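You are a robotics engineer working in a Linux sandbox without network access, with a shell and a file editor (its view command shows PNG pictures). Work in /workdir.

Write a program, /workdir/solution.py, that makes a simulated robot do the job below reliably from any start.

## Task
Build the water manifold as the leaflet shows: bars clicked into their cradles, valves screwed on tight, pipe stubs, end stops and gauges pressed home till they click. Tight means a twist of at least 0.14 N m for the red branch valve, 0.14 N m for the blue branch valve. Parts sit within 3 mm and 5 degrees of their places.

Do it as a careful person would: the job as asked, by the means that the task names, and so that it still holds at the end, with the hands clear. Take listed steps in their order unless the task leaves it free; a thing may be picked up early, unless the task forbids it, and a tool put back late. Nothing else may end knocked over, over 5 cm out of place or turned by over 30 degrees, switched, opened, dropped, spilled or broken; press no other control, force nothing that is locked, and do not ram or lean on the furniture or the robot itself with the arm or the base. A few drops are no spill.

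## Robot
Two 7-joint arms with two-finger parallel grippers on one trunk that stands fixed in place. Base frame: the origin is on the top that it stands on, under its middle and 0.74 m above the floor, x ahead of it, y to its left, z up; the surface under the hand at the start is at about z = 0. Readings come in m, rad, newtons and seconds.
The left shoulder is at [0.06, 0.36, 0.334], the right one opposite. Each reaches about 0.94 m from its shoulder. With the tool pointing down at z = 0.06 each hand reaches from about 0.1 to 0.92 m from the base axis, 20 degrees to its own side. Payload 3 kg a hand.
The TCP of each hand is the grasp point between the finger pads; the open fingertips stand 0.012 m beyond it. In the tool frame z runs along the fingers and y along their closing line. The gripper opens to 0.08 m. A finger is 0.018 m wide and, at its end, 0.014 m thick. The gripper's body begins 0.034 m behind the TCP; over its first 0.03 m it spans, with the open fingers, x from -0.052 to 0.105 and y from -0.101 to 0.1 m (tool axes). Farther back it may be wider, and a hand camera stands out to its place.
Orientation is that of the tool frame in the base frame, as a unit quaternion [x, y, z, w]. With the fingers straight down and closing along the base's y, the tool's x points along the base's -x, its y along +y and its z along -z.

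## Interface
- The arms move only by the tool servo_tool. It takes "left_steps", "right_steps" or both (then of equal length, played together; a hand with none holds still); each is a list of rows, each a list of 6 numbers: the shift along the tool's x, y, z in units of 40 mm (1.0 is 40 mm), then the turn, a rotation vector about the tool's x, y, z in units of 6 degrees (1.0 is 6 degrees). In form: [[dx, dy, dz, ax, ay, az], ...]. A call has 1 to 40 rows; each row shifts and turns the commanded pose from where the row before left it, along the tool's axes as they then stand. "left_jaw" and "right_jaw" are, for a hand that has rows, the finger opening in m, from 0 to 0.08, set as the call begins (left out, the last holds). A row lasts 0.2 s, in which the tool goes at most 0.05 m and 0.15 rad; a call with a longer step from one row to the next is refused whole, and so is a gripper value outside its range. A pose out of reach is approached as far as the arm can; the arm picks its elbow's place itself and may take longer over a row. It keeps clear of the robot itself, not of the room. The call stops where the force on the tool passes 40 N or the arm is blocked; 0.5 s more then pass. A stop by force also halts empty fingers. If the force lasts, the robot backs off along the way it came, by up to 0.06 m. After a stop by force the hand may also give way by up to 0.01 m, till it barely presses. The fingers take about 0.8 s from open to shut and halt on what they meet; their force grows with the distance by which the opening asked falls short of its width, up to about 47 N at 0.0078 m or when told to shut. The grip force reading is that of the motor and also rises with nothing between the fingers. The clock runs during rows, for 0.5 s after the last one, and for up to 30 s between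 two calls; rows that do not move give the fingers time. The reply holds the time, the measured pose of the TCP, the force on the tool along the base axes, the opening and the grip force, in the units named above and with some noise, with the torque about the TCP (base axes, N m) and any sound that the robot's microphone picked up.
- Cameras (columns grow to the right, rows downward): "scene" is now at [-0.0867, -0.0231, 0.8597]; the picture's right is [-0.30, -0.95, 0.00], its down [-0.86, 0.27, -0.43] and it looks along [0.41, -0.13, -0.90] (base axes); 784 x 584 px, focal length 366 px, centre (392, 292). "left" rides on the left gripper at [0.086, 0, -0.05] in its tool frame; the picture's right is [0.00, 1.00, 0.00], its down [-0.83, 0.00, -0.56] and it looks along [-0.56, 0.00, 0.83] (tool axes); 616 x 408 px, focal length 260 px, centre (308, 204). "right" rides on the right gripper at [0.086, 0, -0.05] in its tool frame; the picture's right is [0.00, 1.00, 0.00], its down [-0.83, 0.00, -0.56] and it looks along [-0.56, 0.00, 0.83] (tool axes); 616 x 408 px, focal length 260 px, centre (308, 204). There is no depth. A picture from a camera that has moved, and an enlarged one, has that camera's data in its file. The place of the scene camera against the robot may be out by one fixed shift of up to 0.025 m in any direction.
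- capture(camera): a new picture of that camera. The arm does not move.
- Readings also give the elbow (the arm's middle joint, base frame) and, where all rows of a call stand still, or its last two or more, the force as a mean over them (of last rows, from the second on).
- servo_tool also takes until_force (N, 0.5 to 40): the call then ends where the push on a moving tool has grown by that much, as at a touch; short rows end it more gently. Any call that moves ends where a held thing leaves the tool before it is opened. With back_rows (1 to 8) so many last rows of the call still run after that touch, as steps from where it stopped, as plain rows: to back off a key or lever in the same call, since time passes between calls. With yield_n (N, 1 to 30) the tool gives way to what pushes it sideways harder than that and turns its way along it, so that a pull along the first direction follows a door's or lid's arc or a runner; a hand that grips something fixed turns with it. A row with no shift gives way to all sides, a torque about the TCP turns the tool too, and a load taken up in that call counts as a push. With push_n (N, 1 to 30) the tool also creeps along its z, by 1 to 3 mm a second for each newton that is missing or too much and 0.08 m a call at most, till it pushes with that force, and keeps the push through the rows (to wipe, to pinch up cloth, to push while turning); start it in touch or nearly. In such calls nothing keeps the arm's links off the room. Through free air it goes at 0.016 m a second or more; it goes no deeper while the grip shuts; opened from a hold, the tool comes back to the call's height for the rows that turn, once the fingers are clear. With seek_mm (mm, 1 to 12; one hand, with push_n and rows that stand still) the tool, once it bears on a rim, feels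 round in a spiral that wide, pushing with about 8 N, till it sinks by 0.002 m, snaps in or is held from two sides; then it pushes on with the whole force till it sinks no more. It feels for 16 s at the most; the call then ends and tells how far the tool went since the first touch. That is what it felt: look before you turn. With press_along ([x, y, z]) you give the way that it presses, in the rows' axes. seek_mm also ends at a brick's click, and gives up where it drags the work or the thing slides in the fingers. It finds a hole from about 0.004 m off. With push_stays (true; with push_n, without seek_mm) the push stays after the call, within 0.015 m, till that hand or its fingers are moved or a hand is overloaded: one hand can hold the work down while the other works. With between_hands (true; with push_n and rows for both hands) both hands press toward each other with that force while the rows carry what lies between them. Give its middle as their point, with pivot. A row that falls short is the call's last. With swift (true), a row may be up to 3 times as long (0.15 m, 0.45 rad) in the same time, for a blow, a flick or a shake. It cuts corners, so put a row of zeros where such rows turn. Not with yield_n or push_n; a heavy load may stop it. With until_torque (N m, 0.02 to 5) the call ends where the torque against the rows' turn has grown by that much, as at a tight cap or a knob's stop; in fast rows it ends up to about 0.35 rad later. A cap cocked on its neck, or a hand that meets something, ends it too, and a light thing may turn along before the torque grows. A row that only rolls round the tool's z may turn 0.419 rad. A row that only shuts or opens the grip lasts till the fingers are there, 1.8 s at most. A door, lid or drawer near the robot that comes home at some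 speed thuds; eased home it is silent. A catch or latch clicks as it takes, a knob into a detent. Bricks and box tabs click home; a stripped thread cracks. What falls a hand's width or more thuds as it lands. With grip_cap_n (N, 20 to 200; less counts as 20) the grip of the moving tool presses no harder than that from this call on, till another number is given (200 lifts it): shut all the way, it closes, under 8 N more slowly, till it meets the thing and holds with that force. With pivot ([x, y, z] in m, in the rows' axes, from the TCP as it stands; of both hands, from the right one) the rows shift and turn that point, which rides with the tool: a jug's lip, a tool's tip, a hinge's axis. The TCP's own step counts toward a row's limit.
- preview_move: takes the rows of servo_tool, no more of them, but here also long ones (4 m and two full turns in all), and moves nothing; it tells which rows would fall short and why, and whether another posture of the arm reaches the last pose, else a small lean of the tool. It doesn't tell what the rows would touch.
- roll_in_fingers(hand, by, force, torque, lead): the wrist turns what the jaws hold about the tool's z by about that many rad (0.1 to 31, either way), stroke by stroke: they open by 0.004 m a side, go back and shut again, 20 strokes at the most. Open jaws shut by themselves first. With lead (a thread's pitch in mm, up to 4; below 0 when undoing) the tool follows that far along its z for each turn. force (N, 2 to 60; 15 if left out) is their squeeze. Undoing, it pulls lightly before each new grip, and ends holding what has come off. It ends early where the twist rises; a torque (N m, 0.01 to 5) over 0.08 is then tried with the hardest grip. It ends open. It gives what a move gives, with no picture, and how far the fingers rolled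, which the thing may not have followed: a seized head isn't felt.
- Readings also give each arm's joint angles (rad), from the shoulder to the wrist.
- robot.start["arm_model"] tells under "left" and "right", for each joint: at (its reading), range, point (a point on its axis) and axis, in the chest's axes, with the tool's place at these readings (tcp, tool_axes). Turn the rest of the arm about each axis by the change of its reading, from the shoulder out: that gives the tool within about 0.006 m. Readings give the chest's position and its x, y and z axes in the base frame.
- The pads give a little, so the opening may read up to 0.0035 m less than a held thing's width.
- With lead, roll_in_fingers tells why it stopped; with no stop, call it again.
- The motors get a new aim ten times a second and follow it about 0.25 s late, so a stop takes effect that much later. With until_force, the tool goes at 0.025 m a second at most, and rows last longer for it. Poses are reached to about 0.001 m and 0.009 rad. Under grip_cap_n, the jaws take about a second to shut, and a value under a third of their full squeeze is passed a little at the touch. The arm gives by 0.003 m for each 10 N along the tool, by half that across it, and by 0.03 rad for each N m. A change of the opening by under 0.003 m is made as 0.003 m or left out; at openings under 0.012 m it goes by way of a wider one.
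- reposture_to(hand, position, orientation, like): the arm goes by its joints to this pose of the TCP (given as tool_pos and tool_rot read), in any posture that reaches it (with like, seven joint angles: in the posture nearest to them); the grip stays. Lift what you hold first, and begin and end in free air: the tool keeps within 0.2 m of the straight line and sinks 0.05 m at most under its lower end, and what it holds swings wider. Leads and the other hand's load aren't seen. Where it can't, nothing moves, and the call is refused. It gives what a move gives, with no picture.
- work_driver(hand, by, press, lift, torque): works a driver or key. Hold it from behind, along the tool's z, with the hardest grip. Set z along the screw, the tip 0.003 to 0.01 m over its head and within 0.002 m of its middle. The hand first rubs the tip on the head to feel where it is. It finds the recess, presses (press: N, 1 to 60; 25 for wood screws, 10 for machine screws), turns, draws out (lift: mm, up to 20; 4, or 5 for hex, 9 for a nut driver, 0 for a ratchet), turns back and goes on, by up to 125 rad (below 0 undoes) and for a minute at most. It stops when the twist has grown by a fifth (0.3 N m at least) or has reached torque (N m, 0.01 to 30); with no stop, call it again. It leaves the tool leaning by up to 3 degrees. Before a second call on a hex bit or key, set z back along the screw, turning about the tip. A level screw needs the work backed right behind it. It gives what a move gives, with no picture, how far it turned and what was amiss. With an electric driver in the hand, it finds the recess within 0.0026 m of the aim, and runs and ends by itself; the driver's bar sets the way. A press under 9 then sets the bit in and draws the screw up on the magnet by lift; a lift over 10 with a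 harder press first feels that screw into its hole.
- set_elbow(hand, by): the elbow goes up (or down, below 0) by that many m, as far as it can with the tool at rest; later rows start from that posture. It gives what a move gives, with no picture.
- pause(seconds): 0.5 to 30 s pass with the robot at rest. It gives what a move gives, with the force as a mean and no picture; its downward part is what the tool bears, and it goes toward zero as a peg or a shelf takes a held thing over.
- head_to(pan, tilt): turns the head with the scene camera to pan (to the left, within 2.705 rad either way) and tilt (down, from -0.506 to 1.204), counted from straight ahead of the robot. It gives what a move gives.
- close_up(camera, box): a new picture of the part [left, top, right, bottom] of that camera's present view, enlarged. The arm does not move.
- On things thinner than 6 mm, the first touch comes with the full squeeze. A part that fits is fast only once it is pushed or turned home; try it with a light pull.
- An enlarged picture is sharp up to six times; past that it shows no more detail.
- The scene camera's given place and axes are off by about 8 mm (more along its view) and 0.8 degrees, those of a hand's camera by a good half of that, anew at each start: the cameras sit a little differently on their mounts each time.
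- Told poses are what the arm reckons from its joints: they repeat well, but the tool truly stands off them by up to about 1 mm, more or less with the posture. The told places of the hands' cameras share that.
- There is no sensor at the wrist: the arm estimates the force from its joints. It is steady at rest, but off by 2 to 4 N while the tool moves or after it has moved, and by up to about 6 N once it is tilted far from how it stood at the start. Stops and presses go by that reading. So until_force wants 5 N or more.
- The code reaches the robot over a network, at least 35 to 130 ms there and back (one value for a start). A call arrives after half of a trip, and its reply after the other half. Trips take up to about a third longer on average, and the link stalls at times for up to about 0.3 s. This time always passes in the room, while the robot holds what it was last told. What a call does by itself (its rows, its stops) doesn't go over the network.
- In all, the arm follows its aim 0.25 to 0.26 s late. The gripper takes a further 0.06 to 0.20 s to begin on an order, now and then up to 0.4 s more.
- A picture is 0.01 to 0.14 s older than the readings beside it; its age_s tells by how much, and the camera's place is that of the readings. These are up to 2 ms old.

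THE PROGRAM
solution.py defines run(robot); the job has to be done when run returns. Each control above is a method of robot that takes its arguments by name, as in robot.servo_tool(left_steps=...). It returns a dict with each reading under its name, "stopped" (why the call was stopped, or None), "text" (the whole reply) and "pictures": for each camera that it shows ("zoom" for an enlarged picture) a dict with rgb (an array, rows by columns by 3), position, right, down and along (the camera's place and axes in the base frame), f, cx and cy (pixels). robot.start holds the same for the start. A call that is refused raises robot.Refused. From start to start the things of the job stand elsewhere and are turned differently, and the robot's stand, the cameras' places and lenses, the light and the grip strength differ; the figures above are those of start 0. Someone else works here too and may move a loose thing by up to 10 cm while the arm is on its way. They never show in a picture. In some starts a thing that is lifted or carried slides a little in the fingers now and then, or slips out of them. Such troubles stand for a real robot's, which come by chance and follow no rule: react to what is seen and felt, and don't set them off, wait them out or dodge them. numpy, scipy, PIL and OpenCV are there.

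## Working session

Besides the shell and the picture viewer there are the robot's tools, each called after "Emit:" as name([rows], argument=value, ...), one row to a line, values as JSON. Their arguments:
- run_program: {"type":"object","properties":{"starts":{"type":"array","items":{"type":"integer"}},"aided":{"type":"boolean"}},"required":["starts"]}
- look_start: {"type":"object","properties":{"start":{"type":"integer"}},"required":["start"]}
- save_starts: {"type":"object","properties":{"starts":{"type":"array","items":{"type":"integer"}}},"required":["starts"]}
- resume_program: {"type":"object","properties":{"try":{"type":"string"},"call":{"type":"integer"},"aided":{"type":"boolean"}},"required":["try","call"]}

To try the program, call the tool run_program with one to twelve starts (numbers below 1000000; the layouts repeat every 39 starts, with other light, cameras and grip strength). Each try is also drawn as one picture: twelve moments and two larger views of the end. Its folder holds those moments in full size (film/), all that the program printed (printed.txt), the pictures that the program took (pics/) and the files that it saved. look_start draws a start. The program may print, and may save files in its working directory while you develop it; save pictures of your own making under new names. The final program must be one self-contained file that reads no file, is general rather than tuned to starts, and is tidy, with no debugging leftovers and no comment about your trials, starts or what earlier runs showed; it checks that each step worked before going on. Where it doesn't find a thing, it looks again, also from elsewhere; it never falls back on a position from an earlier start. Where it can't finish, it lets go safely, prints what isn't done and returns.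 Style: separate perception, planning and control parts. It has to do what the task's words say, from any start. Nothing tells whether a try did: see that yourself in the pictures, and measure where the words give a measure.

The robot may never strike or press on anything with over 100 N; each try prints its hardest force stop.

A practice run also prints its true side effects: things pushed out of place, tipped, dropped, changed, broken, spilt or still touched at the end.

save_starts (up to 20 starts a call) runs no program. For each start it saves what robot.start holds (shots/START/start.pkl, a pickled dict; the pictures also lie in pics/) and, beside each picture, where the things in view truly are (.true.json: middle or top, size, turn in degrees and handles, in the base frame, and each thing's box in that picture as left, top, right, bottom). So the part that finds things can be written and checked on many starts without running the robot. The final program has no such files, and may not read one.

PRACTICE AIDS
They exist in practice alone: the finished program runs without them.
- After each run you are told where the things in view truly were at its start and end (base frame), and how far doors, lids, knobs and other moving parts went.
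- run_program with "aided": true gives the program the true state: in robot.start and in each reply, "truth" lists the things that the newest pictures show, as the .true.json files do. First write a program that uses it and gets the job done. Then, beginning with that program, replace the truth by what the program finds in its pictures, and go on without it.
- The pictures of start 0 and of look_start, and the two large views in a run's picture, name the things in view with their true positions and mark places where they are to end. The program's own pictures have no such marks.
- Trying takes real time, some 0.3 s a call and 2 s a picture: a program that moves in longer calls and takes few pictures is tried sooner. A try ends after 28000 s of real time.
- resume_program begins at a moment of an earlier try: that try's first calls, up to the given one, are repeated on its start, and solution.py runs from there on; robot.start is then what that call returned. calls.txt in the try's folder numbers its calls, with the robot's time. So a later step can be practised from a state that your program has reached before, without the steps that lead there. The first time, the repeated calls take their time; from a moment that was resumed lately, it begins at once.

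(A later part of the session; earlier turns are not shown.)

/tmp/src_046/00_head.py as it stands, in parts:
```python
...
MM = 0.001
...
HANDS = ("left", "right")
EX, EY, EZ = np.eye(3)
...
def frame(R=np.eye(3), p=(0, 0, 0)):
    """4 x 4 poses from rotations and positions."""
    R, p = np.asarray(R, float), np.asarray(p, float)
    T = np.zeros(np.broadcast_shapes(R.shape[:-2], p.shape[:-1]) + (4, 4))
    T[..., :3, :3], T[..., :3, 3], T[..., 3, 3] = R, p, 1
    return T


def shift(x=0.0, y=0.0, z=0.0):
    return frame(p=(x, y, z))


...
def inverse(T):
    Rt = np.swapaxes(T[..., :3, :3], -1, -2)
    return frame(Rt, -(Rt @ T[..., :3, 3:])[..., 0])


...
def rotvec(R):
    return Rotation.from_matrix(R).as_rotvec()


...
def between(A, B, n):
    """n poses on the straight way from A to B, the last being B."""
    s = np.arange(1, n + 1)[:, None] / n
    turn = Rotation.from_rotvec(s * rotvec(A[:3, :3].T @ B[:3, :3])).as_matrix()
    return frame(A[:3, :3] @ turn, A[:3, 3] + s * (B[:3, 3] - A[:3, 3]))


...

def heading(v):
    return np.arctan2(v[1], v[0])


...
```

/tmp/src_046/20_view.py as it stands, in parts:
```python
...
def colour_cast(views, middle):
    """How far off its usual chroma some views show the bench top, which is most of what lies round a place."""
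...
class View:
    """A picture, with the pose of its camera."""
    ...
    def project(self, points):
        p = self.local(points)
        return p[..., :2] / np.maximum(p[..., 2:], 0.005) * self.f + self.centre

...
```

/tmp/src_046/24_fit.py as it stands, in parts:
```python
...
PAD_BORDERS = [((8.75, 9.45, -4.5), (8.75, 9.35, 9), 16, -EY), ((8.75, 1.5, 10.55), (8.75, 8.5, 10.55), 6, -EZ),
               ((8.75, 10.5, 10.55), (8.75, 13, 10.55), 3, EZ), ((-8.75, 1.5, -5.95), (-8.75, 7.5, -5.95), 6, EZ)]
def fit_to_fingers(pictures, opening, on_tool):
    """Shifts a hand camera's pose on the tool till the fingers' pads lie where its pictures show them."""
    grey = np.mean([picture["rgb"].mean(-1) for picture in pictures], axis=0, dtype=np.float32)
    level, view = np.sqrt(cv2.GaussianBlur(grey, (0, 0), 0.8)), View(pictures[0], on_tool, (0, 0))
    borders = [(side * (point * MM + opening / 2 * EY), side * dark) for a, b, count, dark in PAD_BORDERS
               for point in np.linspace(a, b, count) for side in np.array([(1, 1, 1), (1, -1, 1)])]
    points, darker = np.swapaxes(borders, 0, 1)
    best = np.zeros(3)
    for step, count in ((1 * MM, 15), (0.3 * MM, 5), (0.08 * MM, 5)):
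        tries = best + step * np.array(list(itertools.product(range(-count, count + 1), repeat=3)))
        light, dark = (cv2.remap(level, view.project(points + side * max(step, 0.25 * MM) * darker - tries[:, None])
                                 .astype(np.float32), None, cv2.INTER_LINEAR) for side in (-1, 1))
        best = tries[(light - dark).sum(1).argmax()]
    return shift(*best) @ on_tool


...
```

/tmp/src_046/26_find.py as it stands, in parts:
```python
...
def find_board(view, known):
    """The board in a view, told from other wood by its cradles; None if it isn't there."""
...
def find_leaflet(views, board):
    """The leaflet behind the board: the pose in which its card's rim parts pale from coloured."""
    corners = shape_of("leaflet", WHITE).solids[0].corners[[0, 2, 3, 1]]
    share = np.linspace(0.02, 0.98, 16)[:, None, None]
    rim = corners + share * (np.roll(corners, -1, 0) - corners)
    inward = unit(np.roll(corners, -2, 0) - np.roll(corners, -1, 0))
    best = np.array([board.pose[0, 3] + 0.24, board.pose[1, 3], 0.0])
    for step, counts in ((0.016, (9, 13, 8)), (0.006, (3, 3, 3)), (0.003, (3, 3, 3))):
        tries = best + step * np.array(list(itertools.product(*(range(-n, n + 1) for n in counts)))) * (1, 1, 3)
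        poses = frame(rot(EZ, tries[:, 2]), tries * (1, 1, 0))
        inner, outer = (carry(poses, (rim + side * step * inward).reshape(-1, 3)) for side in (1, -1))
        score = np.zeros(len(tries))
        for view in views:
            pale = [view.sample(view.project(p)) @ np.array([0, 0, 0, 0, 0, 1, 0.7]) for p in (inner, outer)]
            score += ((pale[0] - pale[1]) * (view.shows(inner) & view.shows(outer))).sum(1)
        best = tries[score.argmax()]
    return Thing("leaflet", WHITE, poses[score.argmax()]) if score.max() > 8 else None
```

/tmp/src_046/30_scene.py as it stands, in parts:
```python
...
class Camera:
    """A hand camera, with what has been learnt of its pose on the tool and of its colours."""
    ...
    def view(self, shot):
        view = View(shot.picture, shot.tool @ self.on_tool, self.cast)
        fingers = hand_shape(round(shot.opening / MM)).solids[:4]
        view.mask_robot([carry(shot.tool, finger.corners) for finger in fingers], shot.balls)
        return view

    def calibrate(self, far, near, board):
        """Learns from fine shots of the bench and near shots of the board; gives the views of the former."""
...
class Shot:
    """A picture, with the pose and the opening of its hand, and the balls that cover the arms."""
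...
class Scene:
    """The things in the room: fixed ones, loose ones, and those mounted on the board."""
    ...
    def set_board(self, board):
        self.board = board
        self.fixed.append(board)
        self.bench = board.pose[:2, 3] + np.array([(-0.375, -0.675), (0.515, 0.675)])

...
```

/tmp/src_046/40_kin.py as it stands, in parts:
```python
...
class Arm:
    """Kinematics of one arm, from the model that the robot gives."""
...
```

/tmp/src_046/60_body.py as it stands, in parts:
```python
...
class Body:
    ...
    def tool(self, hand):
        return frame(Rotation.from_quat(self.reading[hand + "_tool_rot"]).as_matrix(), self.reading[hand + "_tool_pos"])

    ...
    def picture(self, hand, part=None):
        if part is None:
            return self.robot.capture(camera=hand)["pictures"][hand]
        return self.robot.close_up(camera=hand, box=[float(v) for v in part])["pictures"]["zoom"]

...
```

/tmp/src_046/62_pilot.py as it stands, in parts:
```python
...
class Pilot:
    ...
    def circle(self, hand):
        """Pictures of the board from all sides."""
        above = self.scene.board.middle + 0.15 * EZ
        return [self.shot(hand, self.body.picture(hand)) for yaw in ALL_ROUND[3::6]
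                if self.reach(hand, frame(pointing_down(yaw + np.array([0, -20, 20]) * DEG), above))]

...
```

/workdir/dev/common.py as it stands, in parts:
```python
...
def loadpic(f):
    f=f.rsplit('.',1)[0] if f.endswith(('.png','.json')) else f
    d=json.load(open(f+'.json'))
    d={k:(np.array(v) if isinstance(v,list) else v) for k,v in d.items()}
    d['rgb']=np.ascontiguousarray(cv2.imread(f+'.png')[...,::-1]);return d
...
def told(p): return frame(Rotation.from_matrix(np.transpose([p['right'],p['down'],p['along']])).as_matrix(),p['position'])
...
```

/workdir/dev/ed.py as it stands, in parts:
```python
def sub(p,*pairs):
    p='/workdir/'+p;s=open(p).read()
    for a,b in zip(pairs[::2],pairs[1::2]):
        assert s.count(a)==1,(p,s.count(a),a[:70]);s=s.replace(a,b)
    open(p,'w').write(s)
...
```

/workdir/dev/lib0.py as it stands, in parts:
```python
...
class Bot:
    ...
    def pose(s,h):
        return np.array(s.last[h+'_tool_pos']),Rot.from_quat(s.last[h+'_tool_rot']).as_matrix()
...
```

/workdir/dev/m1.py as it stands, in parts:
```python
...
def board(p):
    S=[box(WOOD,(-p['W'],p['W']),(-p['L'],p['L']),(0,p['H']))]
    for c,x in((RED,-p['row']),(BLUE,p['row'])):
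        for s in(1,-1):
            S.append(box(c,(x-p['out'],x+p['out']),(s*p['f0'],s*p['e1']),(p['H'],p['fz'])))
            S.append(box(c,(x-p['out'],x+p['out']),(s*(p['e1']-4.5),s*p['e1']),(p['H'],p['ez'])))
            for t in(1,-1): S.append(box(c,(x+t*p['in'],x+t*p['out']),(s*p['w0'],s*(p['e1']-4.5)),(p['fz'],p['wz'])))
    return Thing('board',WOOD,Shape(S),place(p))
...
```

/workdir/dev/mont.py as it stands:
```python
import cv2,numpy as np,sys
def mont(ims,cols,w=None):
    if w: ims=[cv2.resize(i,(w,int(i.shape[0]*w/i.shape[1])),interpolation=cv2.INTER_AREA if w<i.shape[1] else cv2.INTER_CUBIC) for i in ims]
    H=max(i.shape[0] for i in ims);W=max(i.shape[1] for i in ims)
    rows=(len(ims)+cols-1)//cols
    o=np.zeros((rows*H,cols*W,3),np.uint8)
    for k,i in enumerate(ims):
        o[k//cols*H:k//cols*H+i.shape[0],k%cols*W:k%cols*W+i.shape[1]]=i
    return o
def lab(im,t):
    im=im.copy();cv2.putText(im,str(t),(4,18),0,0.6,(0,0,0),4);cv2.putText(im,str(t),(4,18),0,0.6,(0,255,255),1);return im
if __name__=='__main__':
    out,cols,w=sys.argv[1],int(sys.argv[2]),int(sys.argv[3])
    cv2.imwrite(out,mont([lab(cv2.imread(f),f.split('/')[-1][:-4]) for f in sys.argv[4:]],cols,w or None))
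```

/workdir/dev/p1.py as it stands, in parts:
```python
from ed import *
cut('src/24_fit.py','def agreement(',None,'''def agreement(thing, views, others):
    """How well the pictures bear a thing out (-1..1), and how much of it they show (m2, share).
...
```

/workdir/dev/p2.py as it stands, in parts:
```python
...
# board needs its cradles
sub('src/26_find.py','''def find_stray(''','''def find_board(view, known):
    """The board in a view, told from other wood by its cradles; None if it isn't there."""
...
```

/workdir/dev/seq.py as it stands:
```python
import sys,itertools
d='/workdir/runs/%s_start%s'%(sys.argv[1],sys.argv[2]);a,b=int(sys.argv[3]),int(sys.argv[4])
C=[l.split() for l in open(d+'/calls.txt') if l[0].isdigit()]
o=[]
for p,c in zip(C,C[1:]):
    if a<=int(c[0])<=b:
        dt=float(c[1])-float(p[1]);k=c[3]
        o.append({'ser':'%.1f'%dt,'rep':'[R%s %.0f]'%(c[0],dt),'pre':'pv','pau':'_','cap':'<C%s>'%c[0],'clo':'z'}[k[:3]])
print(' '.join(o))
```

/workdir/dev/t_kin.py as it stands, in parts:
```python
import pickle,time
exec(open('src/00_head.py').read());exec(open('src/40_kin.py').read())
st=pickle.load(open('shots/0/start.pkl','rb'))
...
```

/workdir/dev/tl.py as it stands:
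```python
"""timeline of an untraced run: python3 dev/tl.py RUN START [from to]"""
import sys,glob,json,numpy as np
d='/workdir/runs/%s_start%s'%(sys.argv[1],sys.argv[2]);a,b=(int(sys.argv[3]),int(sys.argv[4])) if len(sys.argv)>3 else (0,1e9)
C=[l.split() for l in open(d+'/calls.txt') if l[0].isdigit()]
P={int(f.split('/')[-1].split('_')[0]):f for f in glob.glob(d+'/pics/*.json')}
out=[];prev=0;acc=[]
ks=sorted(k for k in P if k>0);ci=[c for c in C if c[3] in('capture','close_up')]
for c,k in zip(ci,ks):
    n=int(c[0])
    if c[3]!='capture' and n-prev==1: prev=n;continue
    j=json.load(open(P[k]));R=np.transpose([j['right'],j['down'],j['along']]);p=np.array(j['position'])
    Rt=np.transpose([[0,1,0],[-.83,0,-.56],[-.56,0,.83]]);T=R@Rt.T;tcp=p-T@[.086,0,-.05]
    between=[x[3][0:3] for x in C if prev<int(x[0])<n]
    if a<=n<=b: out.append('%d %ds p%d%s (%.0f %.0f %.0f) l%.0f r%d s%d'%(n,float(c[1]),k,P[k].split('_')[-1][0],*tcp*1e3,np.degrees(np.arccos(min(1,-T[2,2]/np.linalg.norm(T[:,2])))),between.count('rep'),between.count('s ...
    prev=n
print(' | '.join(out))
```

```bash
cd /workdir && cat > dev/replay.py <<'E'
from common import *
def run_pics(run,s):
    d='/workdir/runs/%s_start%s'%(run,s)
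    return d,{int(f.split('/')[-1].split('_')[0]):f for f in glob.glob(d+'/pics/*.png') if not f.split('/')[-1].startswith('000')}
NOB=np.array([[5,5,5,.01]])
def nominal(d):
    out={}
    for h in HANDS:
        out[h]=frame(Rotation.from_matrix(np.transpose([[0,1,0],[-.829,0,-.5592],[-.5592,0,.829]])).as_matrix(),(.086,0,-.05))
    return out
def survey_shots(run,s,on_tool):
    """far and near shots of each hand"""
    d,P=run_pics(run,s);ks=sorted(P);out={h:([],[]) for h in HANDS};h='left';i=0;first=None;seen_near=False
    while True:
        f=P[ks[i]]
        if 'zoom' in f:
            if h=='right' and out[h][1]: break
            if h=='left' and out[h][1]: h='right'
            ps=[loadpic(P[k]) for k in ks[i:i+4]];i+=4
            p={**ps[0],'rgb':np.vstack([np.hstack([ps[0]['rgb'],ps[1]['rgb']]),np.hstack([ps[2]['rgb'],ps[3]['rgb']])])}
            sh=Shot(p,told(p)@inverse(on_tool[h]),.08,NOB)
            if sh.tool[2,3]>.4: first=sh
            else: out[h][0].append(sh)
        else:
            p=loadpic(f);i+=1;sh=Shot(p,told(p)@inverse(on_tool[h]),.08,NOB)
            if abs(sh.tool[2,3]-.168)>.006: break
            out[h][1].append(sh)
    return first,out
def start_cams(s):
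    st=pickle.load(open('/workdir/shots/%d/start.pkl'%s,'rb'))
    return st,{h:Camera(st['pictures'][h],frame(Rotation.from_quat(st[h+'_tool_rot']).as_matrix(),st[h+'_tool_pos'])) for h in HANDS}
def tw(T): return np.r_[T[:3,3]*1e3,rotvec(T[:3,:3])*1e3].round(1)
def calibrated(run,s,verbose=True):
    st,cams=start_cams(s);base={h:cams[h].on_tool for h in HANDS};first,shots=survey_shots(run,s,base)
    arms={h:Arm(st,h) for h in HANDS};sc=Scene([a.foot for a in arms.values()]);c=cams['left']
    c.cast=colour_cast([c.view(first)],(0.3,0));sc.set_board(find_board(c.view(first),sc.fixed));wide=[];bp=[]
    for h,c in cams.items():
        wide+=c.calibrate(*shots[h],sc.board);bp.append(sc.board.pose)
        if verbose: print(s,h,len(shots[h][0]),len(shots[h][1]),tw(c.on_tool@inverse(base[h])),'board',(sc.board.pose[:3,3]*1e3).round(1),round(np.degrees(heading(sc.board.pose[:3,0])),2),c.cast.round(2),flush=True)
    sc.board.pose=between(*bp,2)[0]
    return st,cams,base,shots,arms,sc,wide
if __name__=='__main__':
    for s in sys.argv[2:]: calibrated(sys.argv[1],int(s))
E
cd dev; timeout 400 python3 replay.py 047 105 101
```

```text
105 left 4 4 [-0.7  2.3  1.3  8.9 -2.7 -6.9] board [ 314.3 -250.8    0. ] 0.08 [-0.02  0.07]
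105 right 5 3 [ -3.2  -4.7  14.5   4.3 -24.    1.6] board [ 316.  -249.2    0. ] 0.04 [0.01 0.06]
101 left 4 4 [-0.5  5.5 -1.  -3.4  2.5  0.2] board [ 315.3 -150.6    0. ] 0.05 [-0.01 -0.01]
101 right 5 4 [ 3.7  0.1 -7.4  0.4 -5.4 -9.9] board [ 315.7 -149.     0. ] -0.22 [-0.01 -0.  ]
```

```bash
cd /workdir/dev && cat > t_cal105.py <<'E'
from replay import *
s=int(sys.argv[1]);h=sys.argv[2]
st,cams=start_cams(s);base={k:cams[k].on_tool for k in HANDS};first,shots=survey_shots('047',s,base)
pictures=[x.picture for x in shots[h][0]];opening=.08;on_tool=base[h]
grey = np.mean([picture["rgb"].mean(-1) for picture in pictures], axis=0, dtype=np.float32)
level, view = np.sqrt(cv2.GaussianBlur(grey, (0, 0), 0.8)), View(pictures[0], on_tool, (0, 0))
borders = [(side * (point * MM + opening / 2 * EY), side * dark) for a, b, count, dark in PAD_BORDERS for point in np.linspace(a, b, count) for side in np.array([(1, 1, 1), (1, -1, 1)])]
points, darker = np.swapaxes(borders, 0, 1)
step=1*MM;count=24
tries = step * np.array(list(itertools.product(range(-count, count + 1), repeat=3)))
sc=np.concatenate([(lambda l,d:(l-d).sum(1))(*(cv2.remap(level, view.project(points + side * step * darker - T[:, None]).astype(np.float32), None, cv2.INTER_LINEAR) for side in (-1, 1))) for T in np.array_split(tries,8)])
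o=np.argsort(-sc);pk=[]
for k in o[:3000]:
    if all(np.linalg.norm(tries[k]-tries[j])>3*MM for j in pk): pk.append(k)
for k in pk[:6]: print(tries[k]*1e3,sc[k])
T=fit_to_fingers(pictures,opening,on_tool);print(tw(T@inverse(on_tool)))
im=np.repeat(grey[...,None],3,2).clip(0,255).astype('u1').copy()
for b,col in ((T[:3,3]-on_tool[:3,3],(0,255,0)),(0*EX,(0,0,255))):
    for u in view.project(points-b): cv2.circle(im,u.round().astype(int).tolist(),1,col,-1)
cv2.imwrite('../v/a.png',cv2.resize(im[560:,200:1030],None,fx=2,fy=2,interpolation=cv2.INTER_CUBIC))
E
timeout 200 python3 t_cal105.py 105 right
```

```text
[-10.   0.  20.] 212.09244
[-10.   1.  17.] 206.15079
[-10.   1.  23.] 166.67093
[-3. -4. 14.] 165.04286
[-3.  6. 14.] 151.2336
[-7.  3. 16.] 151.00407
[-2.8 -4.7 14.6  0.   0.   0. ]
```

View /workdir/v/a.png

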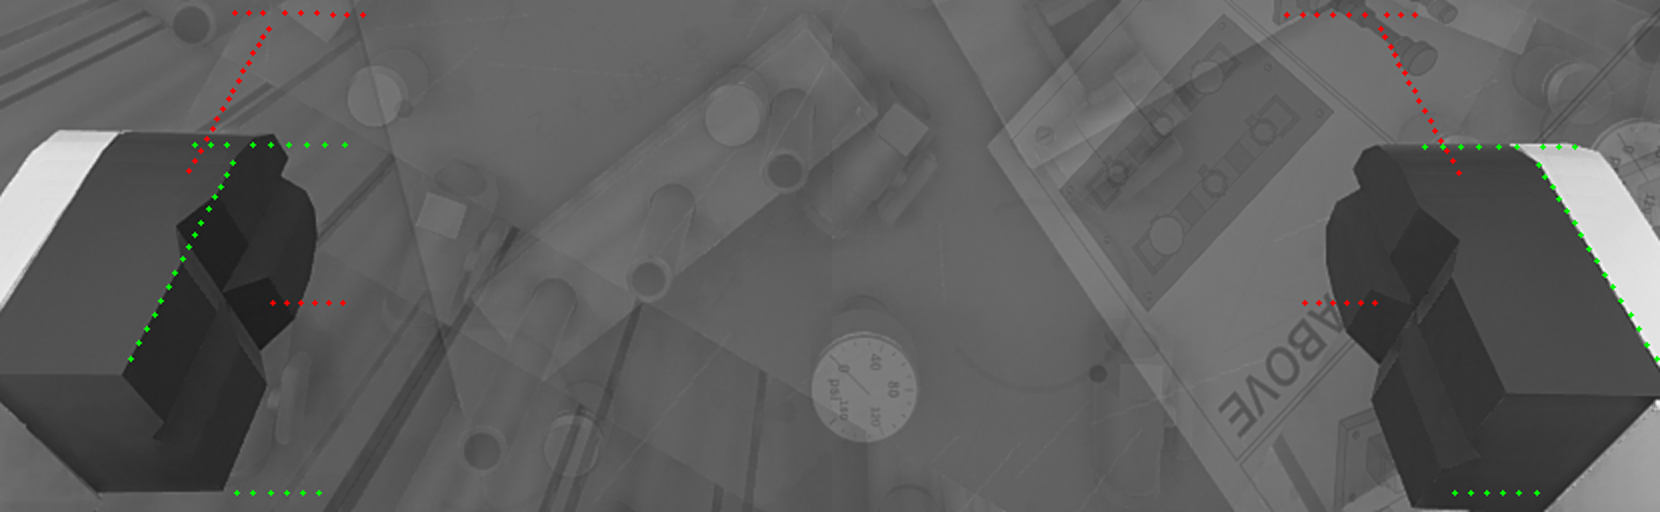

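Emit:
save_starts(starts=[100,102,103,104,106,107,109,110])

```text
shots/100: start.pkl, pics/000_scene.true.json, pics/000_right.true.json, pics/000_left.true.json
shots/102: start.pkl, pics/000_scene.true.json, pics/000_right.true.json, pics/000_left.true.json
shots/103: start.pkl, pics/000_scene.true.json, pics/000_right.true.json, pics/000_left.true.json
shots/104: start.pkl, pics/000_scene.true.json, pics/000_right.true.json, pics/000_left.true.json
shots/106: start.pkl, pics/000_scene.true.json, pics/000_right.true.json, pics/000_left.true.json
shots/107: start.pkl, pics/000_scene.true.json, pics/000_right.true.json, pics/000_left.true.json
shots/109: start.pkl, pics/000_scene.true.json, pics/000_right.true.json, pics/000_left.true.json
shots/110: start.pkl, pics/000_scene.true.json, pics/000_right.true.json, pics/000_left.true.json
```

```bash
cd /workdir && cat dev/ed.py && python3 - <<'E'
import sys;sys.path.insert(0,'dev')
from ed import sub
sub('src/24_fit.py','''    best = np.zeros(3)
    for step, count in ((1 * MM, 15), (0.3 * MM, 5), (0.08 * MM, 5)):
        tries = best + step * np.array(list(itertools.product(range(-count, count + 1), repeat=3)))
        light, dark = (cv2.remap(level, view.project(points + side * max(step, 0.25 * MM) * darker - tries[:, None])
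                                 .astype(np.float32), None, cv2.INTER_LINEAR) for side in (-1, 1))
        best = tries[(light - dark).sum(1).argmax()]
    return shift(*best) @ on_tool
''','''
    def contrast(tries, apart):
        light, dark = (cv2.remap(level, view.project(points + side * apart * darker - tries[:, None])
                                 .astype(np.float32), None, cv2.INTER_LINEAR) for side in (-1, 1))
        return (light - dark).sum(1)
    best = np.zeros(3)
    for step, counts in ((1 * MM, (20, 20, 42)), (0.3 * MM, (5, 5, 7)), (0.08 * MM, (5, 5, 7))):
        tries = best + step * lattice(counts) @ on_tool[:3, :3].T  # its place is least sure along its view
        best = tries[np.concatenate([contrast(some, max(step, 0.25 * MM)) for some in np.array_split(tries, 8)]).argmax()]
    return shift(*best) @ on_tool
''')
sub('src/00_head.py','''def heading(v):''','''def lattice(counts):
    """All points of whole numbers that lie within these counts of zero."""
    return np.array(list(itertools.product(*(range(-n, n + 1) for n in counts))))


def heading(v):''')
sub('src/26_find.py','''np.array(list(itertools.product(*(range(-n, n + 1) for n in counts)))) * (1, 1, 3)''','''lattice(counts) * (1, 1, 3)''')
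E
cd dev; (timeout 500 python3 replay.py 047 105 108 111 101 100 102 > /tmp/a.txt 2>&1 & sleep 20; timeout 480 python3 replay.py 047 103 104 106 107 109 110 >/tmp/b.txt 2>&1; wait); cat /tmp/a.txt /tmp/b.txt
```

```text
def sub(p,*pairs):
    p='/workdir/'+p;s=open(p).read()
    for a,b in zip(pairs[::2],pairs[1::2]):
        assert s.count(a)==1,(p,s.count(a),a[:70]);s=s.replace(a,b)
    open(p,'w').write(s)
def cut(p,start,end,new):
    p='/workdir/'+p;s=open(p).read();assert s.count(start)==1,(s.count(start),start);i=s.index(start);j=s.index(end,i+1) if end else len(s)
    open(p,'w').write(s[:i]+new+s[j:])
105 left 4 4 [-0.7  2.2  1.3  8.8 -2.5 -7. ] board [ 314.3 -250.8    0. ] 0.07 [-0.02  0.07]
105 right 5 3 [-10.    0.2  18.9  11.5 -11.7   3.3] board [ 315.8 -249.5    0. ] -0.01 [0.01 0.06]
108 left 4 4 [ -2.3  -0.6 -12.9  -0.6  -5.6  -5. ] board [ 265.1 -201.     0. ] 0.03 [-0.01  0.04]
108 right 5 0 [  0.3  -1.7   3.2  -7.9 -16.9   7. ] board [ 266.  -199.3    0. ] -0.08 [-0.02  0.04]
111 left 4 4 [ 2.2  0.1  3.9 -2.7  0.8 -2.4] board [ 316.  -151.2    0. ] 0.08 [0.   0.01]
111 right 5 4 [-0.6 -5.8 -1.1 -3.7 -7.9 -1.1] board [ 314.8 -149.2    0. ] -0.18 [0.01 0.02]
101 left 4 4 [-0.4  5.5 -1.  -3.4  2.4  0.1] board [ 315.3 -150.6    0. ] 0.05 [-0.01 -0.01]
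101 right 5 4 [ 3.7  0.1 -7.3  0.3 -5.4 -9.9] board [ 315.6 -149.     0. ] -0.22 [-0.01 -0.  ]
100 left 4 4 [-0.5 -3.3  6.3 -2.   2.   2.7] board [ 314.3 -248.6    0. ] -0.0 [-0.04  0.04]
100 right 5 4 [-3.9 -2.   2.2  3.5  2.1 -1. ] board [ 316.  -250.5    0. ] -0.04 [-0.07  0.05]
102 left 4 4 [ 0.5  0.1  3.2 -8.4 -8.4 -6.1] board [ 314.6 -248.9    0. ] -0.03 [-0.01  0.03]
102 right 5 3 [-1.5 -0.7  1.2  6.6 -3.2  4.9] board [ 315.1 -251.5    0. ] 0.04 [-0.04  0.06]
103 left 4 4 [-2.8 -1.   2.5 -0.9 -0.6 -1.9] board [ 314.8 -249.2    0. ] 0.05 [-0.02  0.01]
103 right 5 3 [-3.1  4.5  8.5 -1.   1.8 -1.9] board [ 314.4 -251.2    0. ] 0.07 [-0.04  0.02]
104 left 4 4 [ 0.4 -3.7 -2.8  1.9 -3.7  1.4] board [ 265.8 -199.2    0. ] -0.13 [-0.02 -0.02]
104 right 5 0 [-1.2  0.5  1.  -2.9 -0.2  3.5] board [ 264.3 -200.8    0. ] 0.19 [-0.   -0.03]
106 left 4 4 [ 5.   0.9  2.  -2.3 -3.6 -4. ] board [ 314.4 -250.6    0. ] 0.16 [-0.09  0.09]
106 right 5 3 [  3.5   1.2  -1.4  -4.   -5.3 -12.3] board [ 316.6 -249.3    0. ] -0.04 [-0.02  0.05]
107 left 4 4 [-4.2  6.8 -5.9  0.5 -4.5  1.4] board [ 314.8 -250.6    0. ] 0.07 [-0.   -0.02]
107 right 5 3 [-2.9  0.5  5.3  4.5 -3.7 -1.7] board [ 316.1 -249.3    0. ] -0.15 [ 0.04 -0.04]
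109 left 4 4 [ 6.  -4.3 -6.2 -8.8 -1.6  1.8] board [ 266.3 -199.6    0. ] -0.12 [ 0.03 -0.02]
109 right 5 0 [ -5.8   0.6   2.9  -5.5   7.6 -10.7] board [ 265.3 -200.3    0. ] 0.11 [0.02 0.01]
110 left 4 4 [-2.3 -0.2 -6.5 -4.9 -5.7 -8.8] board [ 316.8 -251.3    0. ] 0.11 [-0.03  0.02]
110 right 5 4 [ -1.5  -3.8  -1.9  -3.5  -8.9 -13.5] board [ 316.2 -249.7    0. ] -0.04 [-0.02  0.01]
```

```bash
cd /workdir && python3 dev/tl.py 047 108 60 3000 | tr '|' '\n' | awk '{print}' | grep -n "" | awk -F'[()]' '{split($2,a," "); if (a[1]<200 && a[2]<-120 && a[2]>-300 && a[3]<200) print}' | head -40; echo; python3 dev/tl.py 047 108 60 1150 | sed 's/ l0 / /g; s/ r0 / /g'
```

```text
5: 93 119s p108r (136 -184 88) l39 r3 s1 

65 70s p76z (462 -331 361) l34 r1 s0 | 71 73s p82z (557 -641 360) l34 r1 s0 | 77 77s p89z (280 -691 360) l34 r1 s0 | 83 80s p96z (101 -657 361) l34 r1 s0 | 93 119s p108r (136 -184 88) l39 r3 s1 | 109 148s p127z (170 -176 281) l34 r8 s6 | 116 153s p135z (207 -93 281) l34 r2 s0 | 123 159s p142z (300 -195 281) l34 r2 s0 | 135 181s p156r (121 -589 88) l44 r5 s1 | 142 192s p164r (121 -587 88) l44 s5 | 151 204s p174r (638 -568 95) l46 r5 s0 | 163 221s p187r (644 -564 99) l10 s9 | 168 228s p193r (632 -548 89) r1 s1 | 175 238s p201r (632 -548 89) s5 | 183 247s p209r (313 -179 85) r4 s0 | 187 250s p213r (313 -178 74) s1 | 240 332s p272l (123 105 87) r12 s36 | 247 343s p279l (122 104 88) s5 | 256 354s p290l (218 -199 82) r5 s0 | 260 357s p294l (217 -200 72) s1 | 305 425s p342r (392 -684 88) l44 r7 s33 | 315 441s p353r (567 -506 111) l46 r2 s5 | 323 451s p361r (568 -507 112) l49 s5 | 328 459s p367r (565 -503 128) l15 r2 s0 | 338 473s p377r (312 -279 148) l15 r2 s5 | 342 475s p381r (313 -280 144) l19 s1 | 369 517s p410l (311 -279 162) r9 s14 | 373 519s p414l (311 -282 162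) s1 | 456 627s p500l (310 -279 161) s80 | 460 630s p505l (311 -282 162) s1 | 472 651s p517r (316 -698 88) l44 r8 s0 | 481 667s p527r (227 -706 112) l46 r1 s5 | 488 675s p534r (228 -707 112) l48 s4 | 493 680s p539r (225 -703 128) r2 s0 | 504 697s p550r (312 -200 148) r3 s5 | 508 700s p554r (312 -200 143) l1 s1 | 536 739s p583l (311 -200 161) r6 s18 | 540 742s p588l (311 -202 161) s1 | 623 849s p673l (310 -201 161) s80 | 627 852s p677l (309 -204 161) s1 | 635 872s p686z (155 -195 282) l34 r4 s1 | 641 876s p692z (191 -77 281) l34 r1 s0 | 647 880s p698z (286 -212 281) l34 r1 s0 | 653 897s p704z (217 -143 282) l35 r1 s0 | 659 900s p710z (248 -59 281) l34 r1 s0 | 666 906s p717z (251 -237 281) l34 r2 s0 | 673 927s p725z (156 -145 281) l34 r2 s0 | 683 939s p735z (242 -247 282) l34 r5 s0 | 689 944s p741z (317 -264 282) l34 r1 s0 | 698 974s p751z (155 -195 282) l34 r4 s0 | 704 977s p757z (191 -77 281) l34 r1 s0 | 710 981s p763z (286 -213 281) l34 r1 s0 | 716 997s p769z (217 -144 281) l34 r1 s0 | 722 1001s p775z (247 -58 281) l34 r1 s0 | 729 1006s p782z (251 -237 282) l34 r2 s0 | 736 1025s p790z (155 -145 281) l34 r2 s0 | 747 1038s p801z (241 -246 282) l34 r6 s0 | 753 1041s p807z (316 -263 281) l34 r1 s0 | 764 1065s p818l (261 16 125) l15 r4 s1 | 776 1085s p831l (219 -281 145) l15 r4 s5 | 780 1088s p835l (220 -281 133) l15 s1 | 804 1118s p859l (220 -281 136) r1 s19 | 808 1121s p863l (218 -280 136) s1 | 992 1354s p1051l (219 -281 136) s181 | 996 1357s p1055l (217 -280 136) s1 | 1002 1365s p1061l (79 -95 87) l39 r2 s0 | 1012 1383s p1071l (187 74 108) l51 r2 s5 | 1019 1392s p1078l (187 76 109) l53 s4 | 1025 1401s p1085l (183 79 126) r3 s0 | 1035 1415s p1095l (220 -201 146) r2 s5 | 1039 1418s p1099l (220 -201 134) s1 | 1060 1446s p1120l (216 -200 162) r2 s15 | 1064 1449s p1124l (216 -202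 161) s1 | 1147 1558s p1209l (218 -199 161) s80
```

```bash
cd /workdir && python3 dev/seq.py 047 108 84 125; P=runs/047_start108/pics; python3 dev/mont.py v/a.png 3 616 $P/108_right.png $P/127_zoom.png $P/129_zoom.png $P/686_zoom.png $P/688_zoom.png runs/047_start108/film/01*.png 2>&1 | tail -3; ls $P | grep -E "^(12[6-9]|13[0-2]|68[6-9]|69[01])_.*png" | tr '\n' ' '; python3 dev/tl.py 047 111 60 6000 | tr '|' '\n' | awk -F'[()]' '{split($2,a," "); if (a[3]<250) print}' | sed 's/ l0 / /g; s/ r0 / /g' | tr '\n' '|' | cut -c1-9000
```

```text
z z z 31.4 [R88 2] [R89 2] [R90 2] pv _ <C93> 1.6 3.4 1.1 1.2 1.4 1.4 [R100 2] [R101 2] [R102 2] [R103 2] [R104 2] [R105 3] [R106 2] [R107 3] _ z z z z [R113 3] [R114 1] _ z z z z [R120 2] [R121 2] _ z z z
127_zoom.png 128_zoom.png 129_zoom.png 130_zoom.png 686_zoom.png 687_zoom.png 688_zoom.png 689_zoom.png  86 77s p97r (315 -149 168) r3 s0 | 89 81s p101r (315 -149 169) r1 s0 | 92 84s p104r (315 -149 169) r1 s0 | 95 91s p108r (315 -149 169) r1 s0 | 105 135s p120l (176 -281 87) l22 r6 s1 | 117 152s p134l (434 273 66) l22 r3 s6 | 124 161s p142l (435 274 66) l22 s4 | 136 202s p156r (181 -517 85) r8 s1 | 145 218s p166r (94 -567 65) s7 | 155 235s p178r (139 -544 88) l44 r6 s1 | 162 246s p185r (139 -545 88) l44 s5 | 169 254s p193r (583 -552 96) l46 r3 s0 | 176 265s p201r (580 -545 96) l1 s4 | 181 271s p206r (581 -550 89) r1 s1 | 188 282s p214r (582 -550 89) s5 | 196 290s p222r (362 -149 85) r4 s0 | 200 293s p227r (362 -149 73) s1 | 220 322s p248r (198 127 89) r2 s14 | 227 333s p256r (198 125 89) s5 | 233 341s p262r (268 -129 85) r2 s0 | 237 344s p267r (268 -129 74) s1 | 265 386s p297r (291 -718 88) l44 r5 s19 | 278 407s p311r (487 -649 111) l46 r5 s5 | 285 415s p318r (488 -650 112) l47 s4 | 290 420s p323r (486 -646 128) r2 s0 | 300 434s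 p334r (362 -230 148) r2 s5 | 304 437s p338r (361 -230 137) s1 | 331 472s p366l (363 -232 162) r6 s17 | 335 475s p371l (363 -231 162) s1 | 423 585s p462l (362 -231 162) s85 | 427 588s p467l (363 -231 162) s1 | 440 611s p480r (462 270 87) l30 r8 s1 | 454 633s p495r (582 -552 78) l60 r6 s5 | 461 641s p502r (582 -552 79) l60 s4 | 467 647s p508r (586 -547 128) r2 s1 | 478 663s p520r (362 -149 148) r3 s5 | 482 666s p524r (361 -149 137) s1 | 506 696s p549r (362 -148 163) r1 s19 | 510 698s p553r (363 -149 163) s1 | 599 812s p645r (362 -148 163) s86 | 603 814s p649r (362 -149 164) s1 | 714 957s p763r (363 -150 163) s108 | 718 960s p767r (363 -149 163) s1 | 739 989s p788r (361 -150 160) s18 | 743 991s p793r (361 -150 160) s1 | 832 1106s p884r (362 -149 163) s86 | 836 1108s p888r (362 -149 163) s1 | 844 1120s p896r (279 -607 85) r3 s1 | 855 1136s p907r (584 -549 65) r3 s5 | 862 1145s p914r (585 -548 65) s4 | 868 1153s p920r (582 -549 88) l30 r2 s1 | 881 1171s p934r (582 -552 79) l60 r5 s5 | 890 1181s p943r (581 -552 79) l62 s6 | 896 1187s p949r (584 -547 128) r2 s1 | 934 1228s p988r (624 -505 88) l44 r3 s1 | 944 1245s p998r (582 -553 112) l46 r2 s5 | 951 1253s p1005r (583 -554 110) l46 s4 | 956 1258s p1010r (580 -552 128) r2 s0 | 968 1276s p1022r (362 -70 148) r4 s5 | 972 1279s p1026r (361 -69 136) s1 | 994 1307s p1049r (362 -69 163) r1 s17 | 998 1310s p1053r (362 -69 163) s1 | 1086 1423s p1142r (362 -69 164) s85 | 1090 1426s p1146r (362 -69 163) s1 | 1101 1447s p1158l (312 69 87) l39 r7 s0 | 1112 1464s p1169l (464 274 110) l51 r3 s5 | 1119 1472s p1176l (463 273 111) l53 s4 | 1124 1480s p1181l (459 272 126) r2 s0 | 1156 1521s p1214l (582 173 87) l39 r2 s1 | 1166 1538s p1224l (464 274 110) l51 r2 s5 | 1175 1549s p1233l (463 275 112) l51 s6 | 1180 1556s p1238l (461 274 127) r2 s0 |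 1193 1576s p1251l (269 -230 147) r5 s5 | 1197 1580s p1255l (268 -231 136) s1 | 1218 1607s p1277l (268 -231 163) r1 s16 | 1222 1609s p1281l (269 -231 163) s1 | 1242 1634s p1301l (268 -231 160) s17 | 1246 1637s p1305l (268 -231 160) s1 | 1329 1743s p1389l (269 -231 162) s80 | 1333 1746s p1393l (269 -230 163) s1 | 1363 1788s p1424l (603 264 87) l44 r6 s19 | 1373 1806s p1434l (526 313 110) l46 r2 s5 | 1382 1817s p1443l (525 313 111) l46 s6 | 1387 1823s p1448l (522 314 127) r2 s0 | 1398 1838s p1459l (268 -151 147) r3 s5 | 1402 1841s p1463l (269 -151 135) s1 | 1421 1866s p1483l (268 -152 162) r1 s14 | 1425 1868s p1487l (269 -151 162) s1 | 1508 1972s p1571l (269 -151 162) s80 | 1512 1974s p1575l (269 -151 162) s1 | 1523 2001s p1586l (82 -80 86) l15 r6 s1 | 1534 2022s p1597l (478 288 66) l15 r3 s5 | 1541 2029s p1604l (478 288 65) l15 s4 | 1548 2041s p1611l (479 257 87) l44 r3 s1 | 1557 2055s p1620l (486 293 111) l46 r1 s5 | 1568 2069s p1632l (486 293 112) l46 s8 | 1573 2074s p1637l (483 293 128) r2 s0 | 1584 2089s p1648l (269 -71 147) r3 s5 | 1588 2092s p1652l (269 -71 136) s1 | 1613 2125s p1677l (269 -72 162) r1 s20 | 1617 2128s p1681l (269 -72 162) s1 | 1705 2237s p1770l (268 -72 163) s85 | 1709 2240s p1774l (268 -71 163) s1 | 1717 2252s p1782l (307 -398 135) l15 r3 s1 | 1727 2267s p1792l (363 -151 196) l15 r2 s5 | 1731 2270s p1796l (363 -152 183) l15 s1 | 1768 2323s p1834r (307 -455 136) l15 r6 s27 | 1779 2338s p1845r (362 -69 197) l15 r3 s5 | 1783 2341s p1849r (361 -69 185) l15 s1 | 1819 2392s p1885l (324 166 135) r7 s25 | 1832 2411s p1898l (269 -232 196) r5 s5 | 1836 2414s p1903l (269 -231 185) s1 | 1868 2456s p1935l (304 221 135) l15 r3 s25 | 1898 2485s p1965l (303 222 135) l15 r1 s1 | 1936 2530s p2003r (302 224 136) r10 s0 | 1974 2573s p2042r (302 224 136) r6 s0 | 2006 2609s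 p2074r (301 224 137) r6 s0 | 2045 2658s p2113r (302 224 136) r7 s0 | 2086 2711s p2155r (301 223 136) r9 s0 | 2128 2763s p2197r (301 223 136) l15 r6 s0 | 2167 2809s p2236r (301 224 136) l15 r7 s0 | 2205 2850s p2275r (302 224 136) l15 r6 s0 | 2233 2879s p2303l (303 221 135) l15 r1 s1 | 2257 2900s p2327l (303 222 135) l15 r1 s1 | 2287 2931s p2357l (303 221 135) l15 r1 s1 | 2313 2955s p2383l (302 221 135) l15 r3 s1 | 2348 2993s p2419l (303 222 135) l15 r3 s1 | 2376 3020s p2447l (303 221 135) l15 r3 s1 | 2413 3061s p2484r (302 223 136) l15 r7 s0 | 2441 3087s p2512l (303 221 134) l30 r1 s1 | 2471 3114s p2542l (302 220 135) l30 r1 s1 | 2505 3150s p2577r (302 224 136) r6 s0 | 2543 3194s p2615r (302 222 136) r6 s0 | 2576 3231s p2648r (302 224 136) r7 s0 | 2616 3278s p2688r (302 224 136) r7 s0 | 2654 3324s p2727r (301 224 136) l15 r6 s0 | 2693 3368s p2766r (302 224 135) l30 r7 s0 | 2734 3420s p2807r (302 224 136) r9 s0 | 2776 3473s p2850r (302 224 136) l30 r6 s0 | 2814 3520s p2888r (302 223 136) l30 r6 s0 | 2846 3555s p2920r (302 223 136) l30 r6 s0 | 2878 3589s p2952r (303 223 136) l29 r6 s0 | 2916 3635s p2990r (303 224 135) l15 r6 s0 | 2954 3679s p3029r (302 223 136) l15 r6 s0 | 2987 3714s p3062r (302 224 136) l15 r7 s0 | 3026 3762s p3101r (301 223 136) l30 r7 s0 | 3054 3795s p3129l (303 222 135) l30 r1 s1 | 3078 3815s p3153l (303 221 135) l15 r1 s1 | 3110 3845s p3186l (303 221 135) l15 r3 s1 | 3143 3880s p3219l (303 221 135) l15 r1 s1 | 3169 3905s p3245l (303 221 135) l15 r3 s1 | 3202 3938s p3278l (304 222 135) l15 r1 s1 | 3233 3967s p3309l (302 220 135) l30 r2 s1 | 3264 3996s p3340l (303 222 135) l45 r1 s1 | 3294 4023s p3370l (304 221 135) l45 r1 s1 | 3324 4053s p3401l (303 221 135) l15 r1 s1 | 3350 4076s p3427l (303 221 135) l15 r3 s1 | 3386 4114s p3463l (303 222 135) l15 r4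 s1 | 3414 4139s p3491l (303 221 135) l15 r3 s1 | 3447 4172s p3524l (302 222 135) l15 r3 s1 | 3475 4197s p3552l (303 222 135) l15 r3 s1 | 3507 4228s p3584l (303 221 135) l30 r1 s1 | 3537 4256s p3615l (303 221 135) l30 r1 s1 | 3571 4290s p3649r (303 224 136) l45 r6 s0 | 3609 4335s p3687r (303 224 136) l30 r6 s0 | 3613 4341s p3691r (298 218 136) l15 r1 s0 | 3651 4385s p3729r (303 224 136) l30 r6 s0 | 3655 4391s p3733r (299 216 136) l15 r1 s0 | 3691 4433s p3769r (308 -515 166) l15 r4 s0 | 3700 4444s p3778r (362 -229 227) l15 r1 s5 | 3704 4447s p3782r (362 -229 215) l15 s1 | 3741 4500s p3820r (280 280 166) r4 s29 | 3752 4514s p3831r (267 -69 227) r3 s5 | 3756 4517s p3835r (270 -68 215) s1 | 3791 4564s p3870r (534 74 89) r2 s29 | 3800 4576s p3879r (362 -149 205) r1 s5 | 3804 4579s p3883r (362 -149 193) s1 | 3833 4619s p3912r (517 135 89) r2 s23 | 3842 4631s p3921r (362 -69 205) r1 s5 | 3846 4633s p3925r (362 -69 193) s1 | 3885 4685s p3964r (376 -476 89) l15 r4 s31 | 3897 4700s p3976r (268 -229 205) l15 r4 s5 | 3901 4703s p3980r (269 -229 192) l15 s1 | 3935 4750s p4015r (487 -81 104) r3 s27 | 3951 4769s p4031r (362 -229 238) s1 | 3987 4816s p4067r (342 -595 104) r3 s29 | 3999 4832s p4079r (268 -69 249) r4 s5 | 4003 4835s p4083r (268 -69 238) s1 | 4041 4887s p4121r (301 224 136) r2 s32 | 4077 4930s p4157r (301 224 136) r6 s0 | 4106 4960s p4186l (303 222 136) l15 r2 s1 | 4135 4993s p4216r (302 224 136) l15 r6 s0 | 4170 5034s p4251r (303 224 137) l15 r9 s0 | 4210 5083s p4291l (302 222 135) l15 r3 s1 | 4238 5110s p4319l (303 222 135) l15 r3 s1 | 4273 5149s p4354r (302 224 136) r6 s0 | 4302 5183s p4383l (303 223 135) l15 r2 s1 | 4331 5214s p4412r (302 224 136) r6 s0 | 4362 5248s p4444l (304 222 134) l15 r4 s1 | 4397 5288s p4479l (303 222 135) l15 r4 s1 | 4438 5338s p4520r (301 224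 136) l30 r9 s0 | 4484 5399s p4566r (302 225 136) l30 r10 s0 | 4526 5450s p4608r (302 223 136) l15 r6 s0 | 4555 5482s p4637l (303 222 135) l15 r2 s1 | 4586 5518s p4669r (303 224 137) l15 r9 s0 | 4628 5571s p4711r (302 223 137) l15 r6 s0 | 4660 5607s p4743r (302 223 137) l30 r6 s0 | 4695 5651s p4778r (302 224 136) l30 r9 s0 | 4727 5691s p4810l (303 223 135) l30 r1 s1 | 4753 5718s p4836l (303 221 135) l15 r3 s1 | 4781 5745s p4864l (303 222 135) l15 r3 s1 | 4817 5787s p4900r (302 224 136) l30 r7 s0 | 4855 5834s p4939r (303 224 136) l30 r6 s0 | 4865 5851s p4949l (299 215 135) l15 r6 s1 | 4894 5882s p4978r (303 223 137) l30 r6 s0 | 4935 5932s p5019r (302 224 136) l30 r9 s0 |
```

View /workdir/v/a.png

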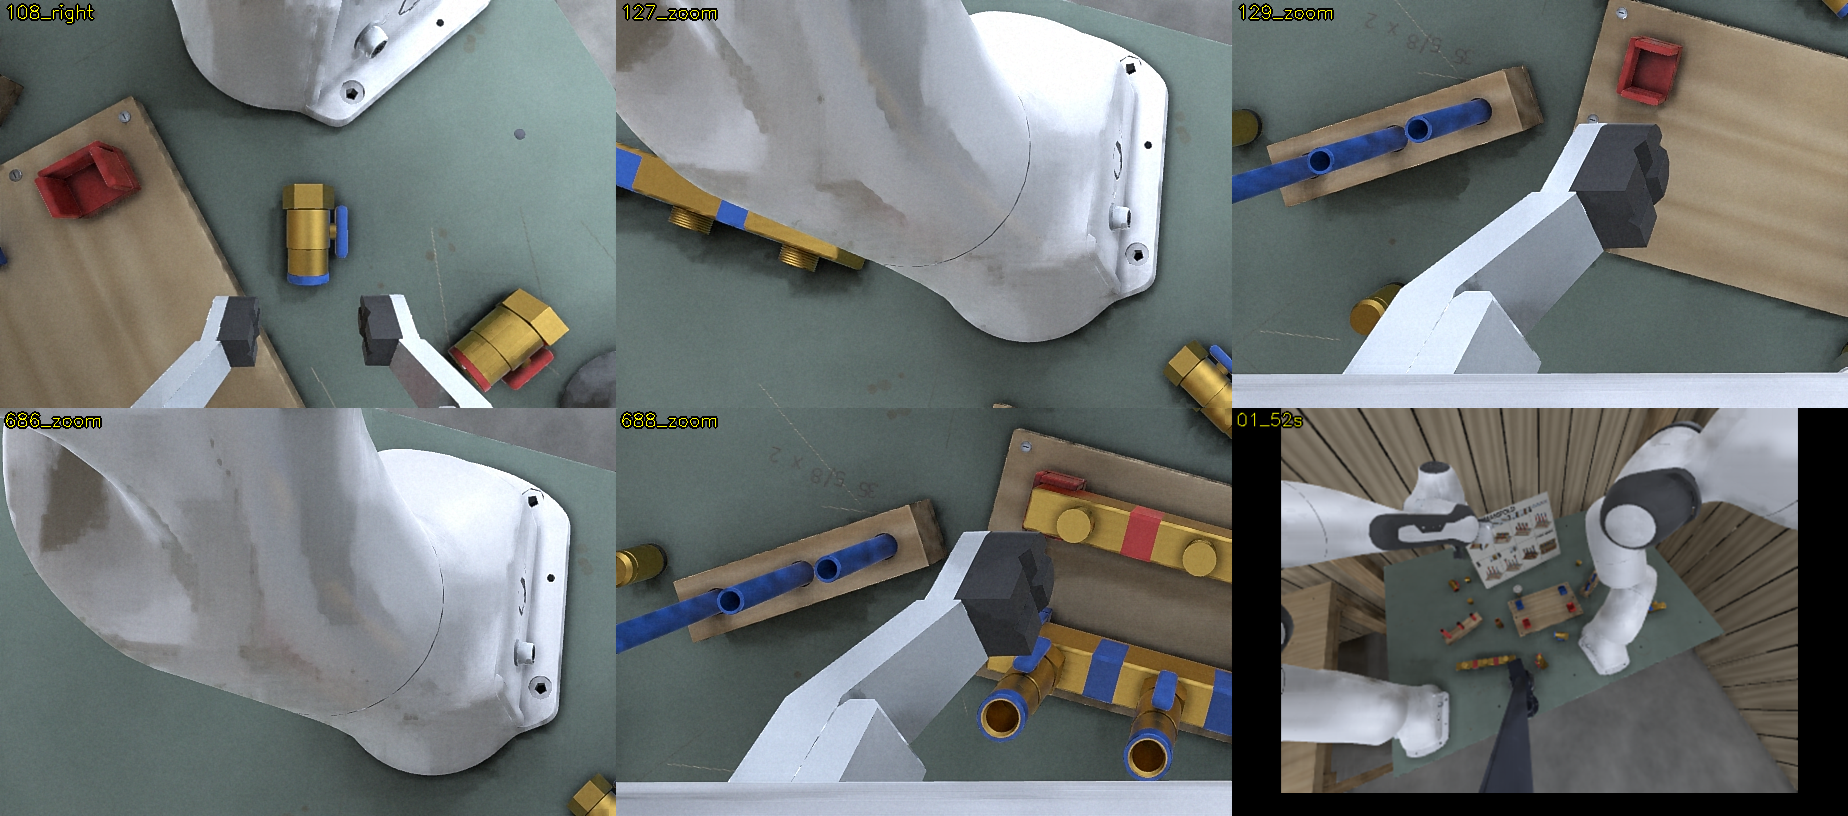

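```bash
cd /workdir && P=runs/047_start111/pics; python3 dev/seq.py 047 111 1815 1940; ls $P | grep -E "^(193[5-9]|19[4-6].)_.*png" | tr '\n' ' '; python3 dev/mont.py v/a.png 3 616 $P/1885_left.png $P/1935_left.png $P/1965_left.png $P/2003_right.png $(ls $P/19[45]*zoom.png | sed -n '1,8p') 2>&1 | tail -3
```

```text
[R1815 2] [R1816 1] pv _ <C1819> 1.3 3.3 1.1 1.0 2.5 [R1825 2] [R1826 2] [R1827 1] [R1828 2] [R1829 2] pv _ <C1832> z 1.7 _ <C1836> z 1.7 1.2 1.3 1.6 1.5 1.6 1.5 1.6 1.5 1.6 1.3 1.4 1.3 1.4 1.3 1.4 1.3 1.4 1.4 1.3 1.4 1.3 1.4 1.3 1.6 [R1863 3] [R1864 2] [R1865 1] pv _ <C1868> 1.2 3.3 1.2 1.1 2.0 1.3 [R1875 2] 1.5 _ z z z z [R1882 2] _ z z z z [R1888 2] _ z z z z 4.8 [R1895 2] pv _ <C1898> 1.2 3.3 1.1 1.2 1.1 1.4 [R1905 2] 1.4 _ z z z z [R1912 1] _ z z z z [R1918 2] _ z z z z [R1924 5] [R1925 2] [R1926 2] [R1927 3] [R1928 2] [R1929 2] [R1930 2] [R1931 2] [R1932 2] [R1933 2] pv _ <C1936> 1.3 3.3 1.1 1.2
1935_left.png 1945_zoom.png 1946_zoom.png 1947_zoom.png 1948_zoom.png 1951_zoom.png 1952_zoom.png 1953_zoom.png 1954_zoom.png 1957_zoom.png 1958_zoom.png 1959_zoom.png 1960_zoom.png 1965_left.png 
```

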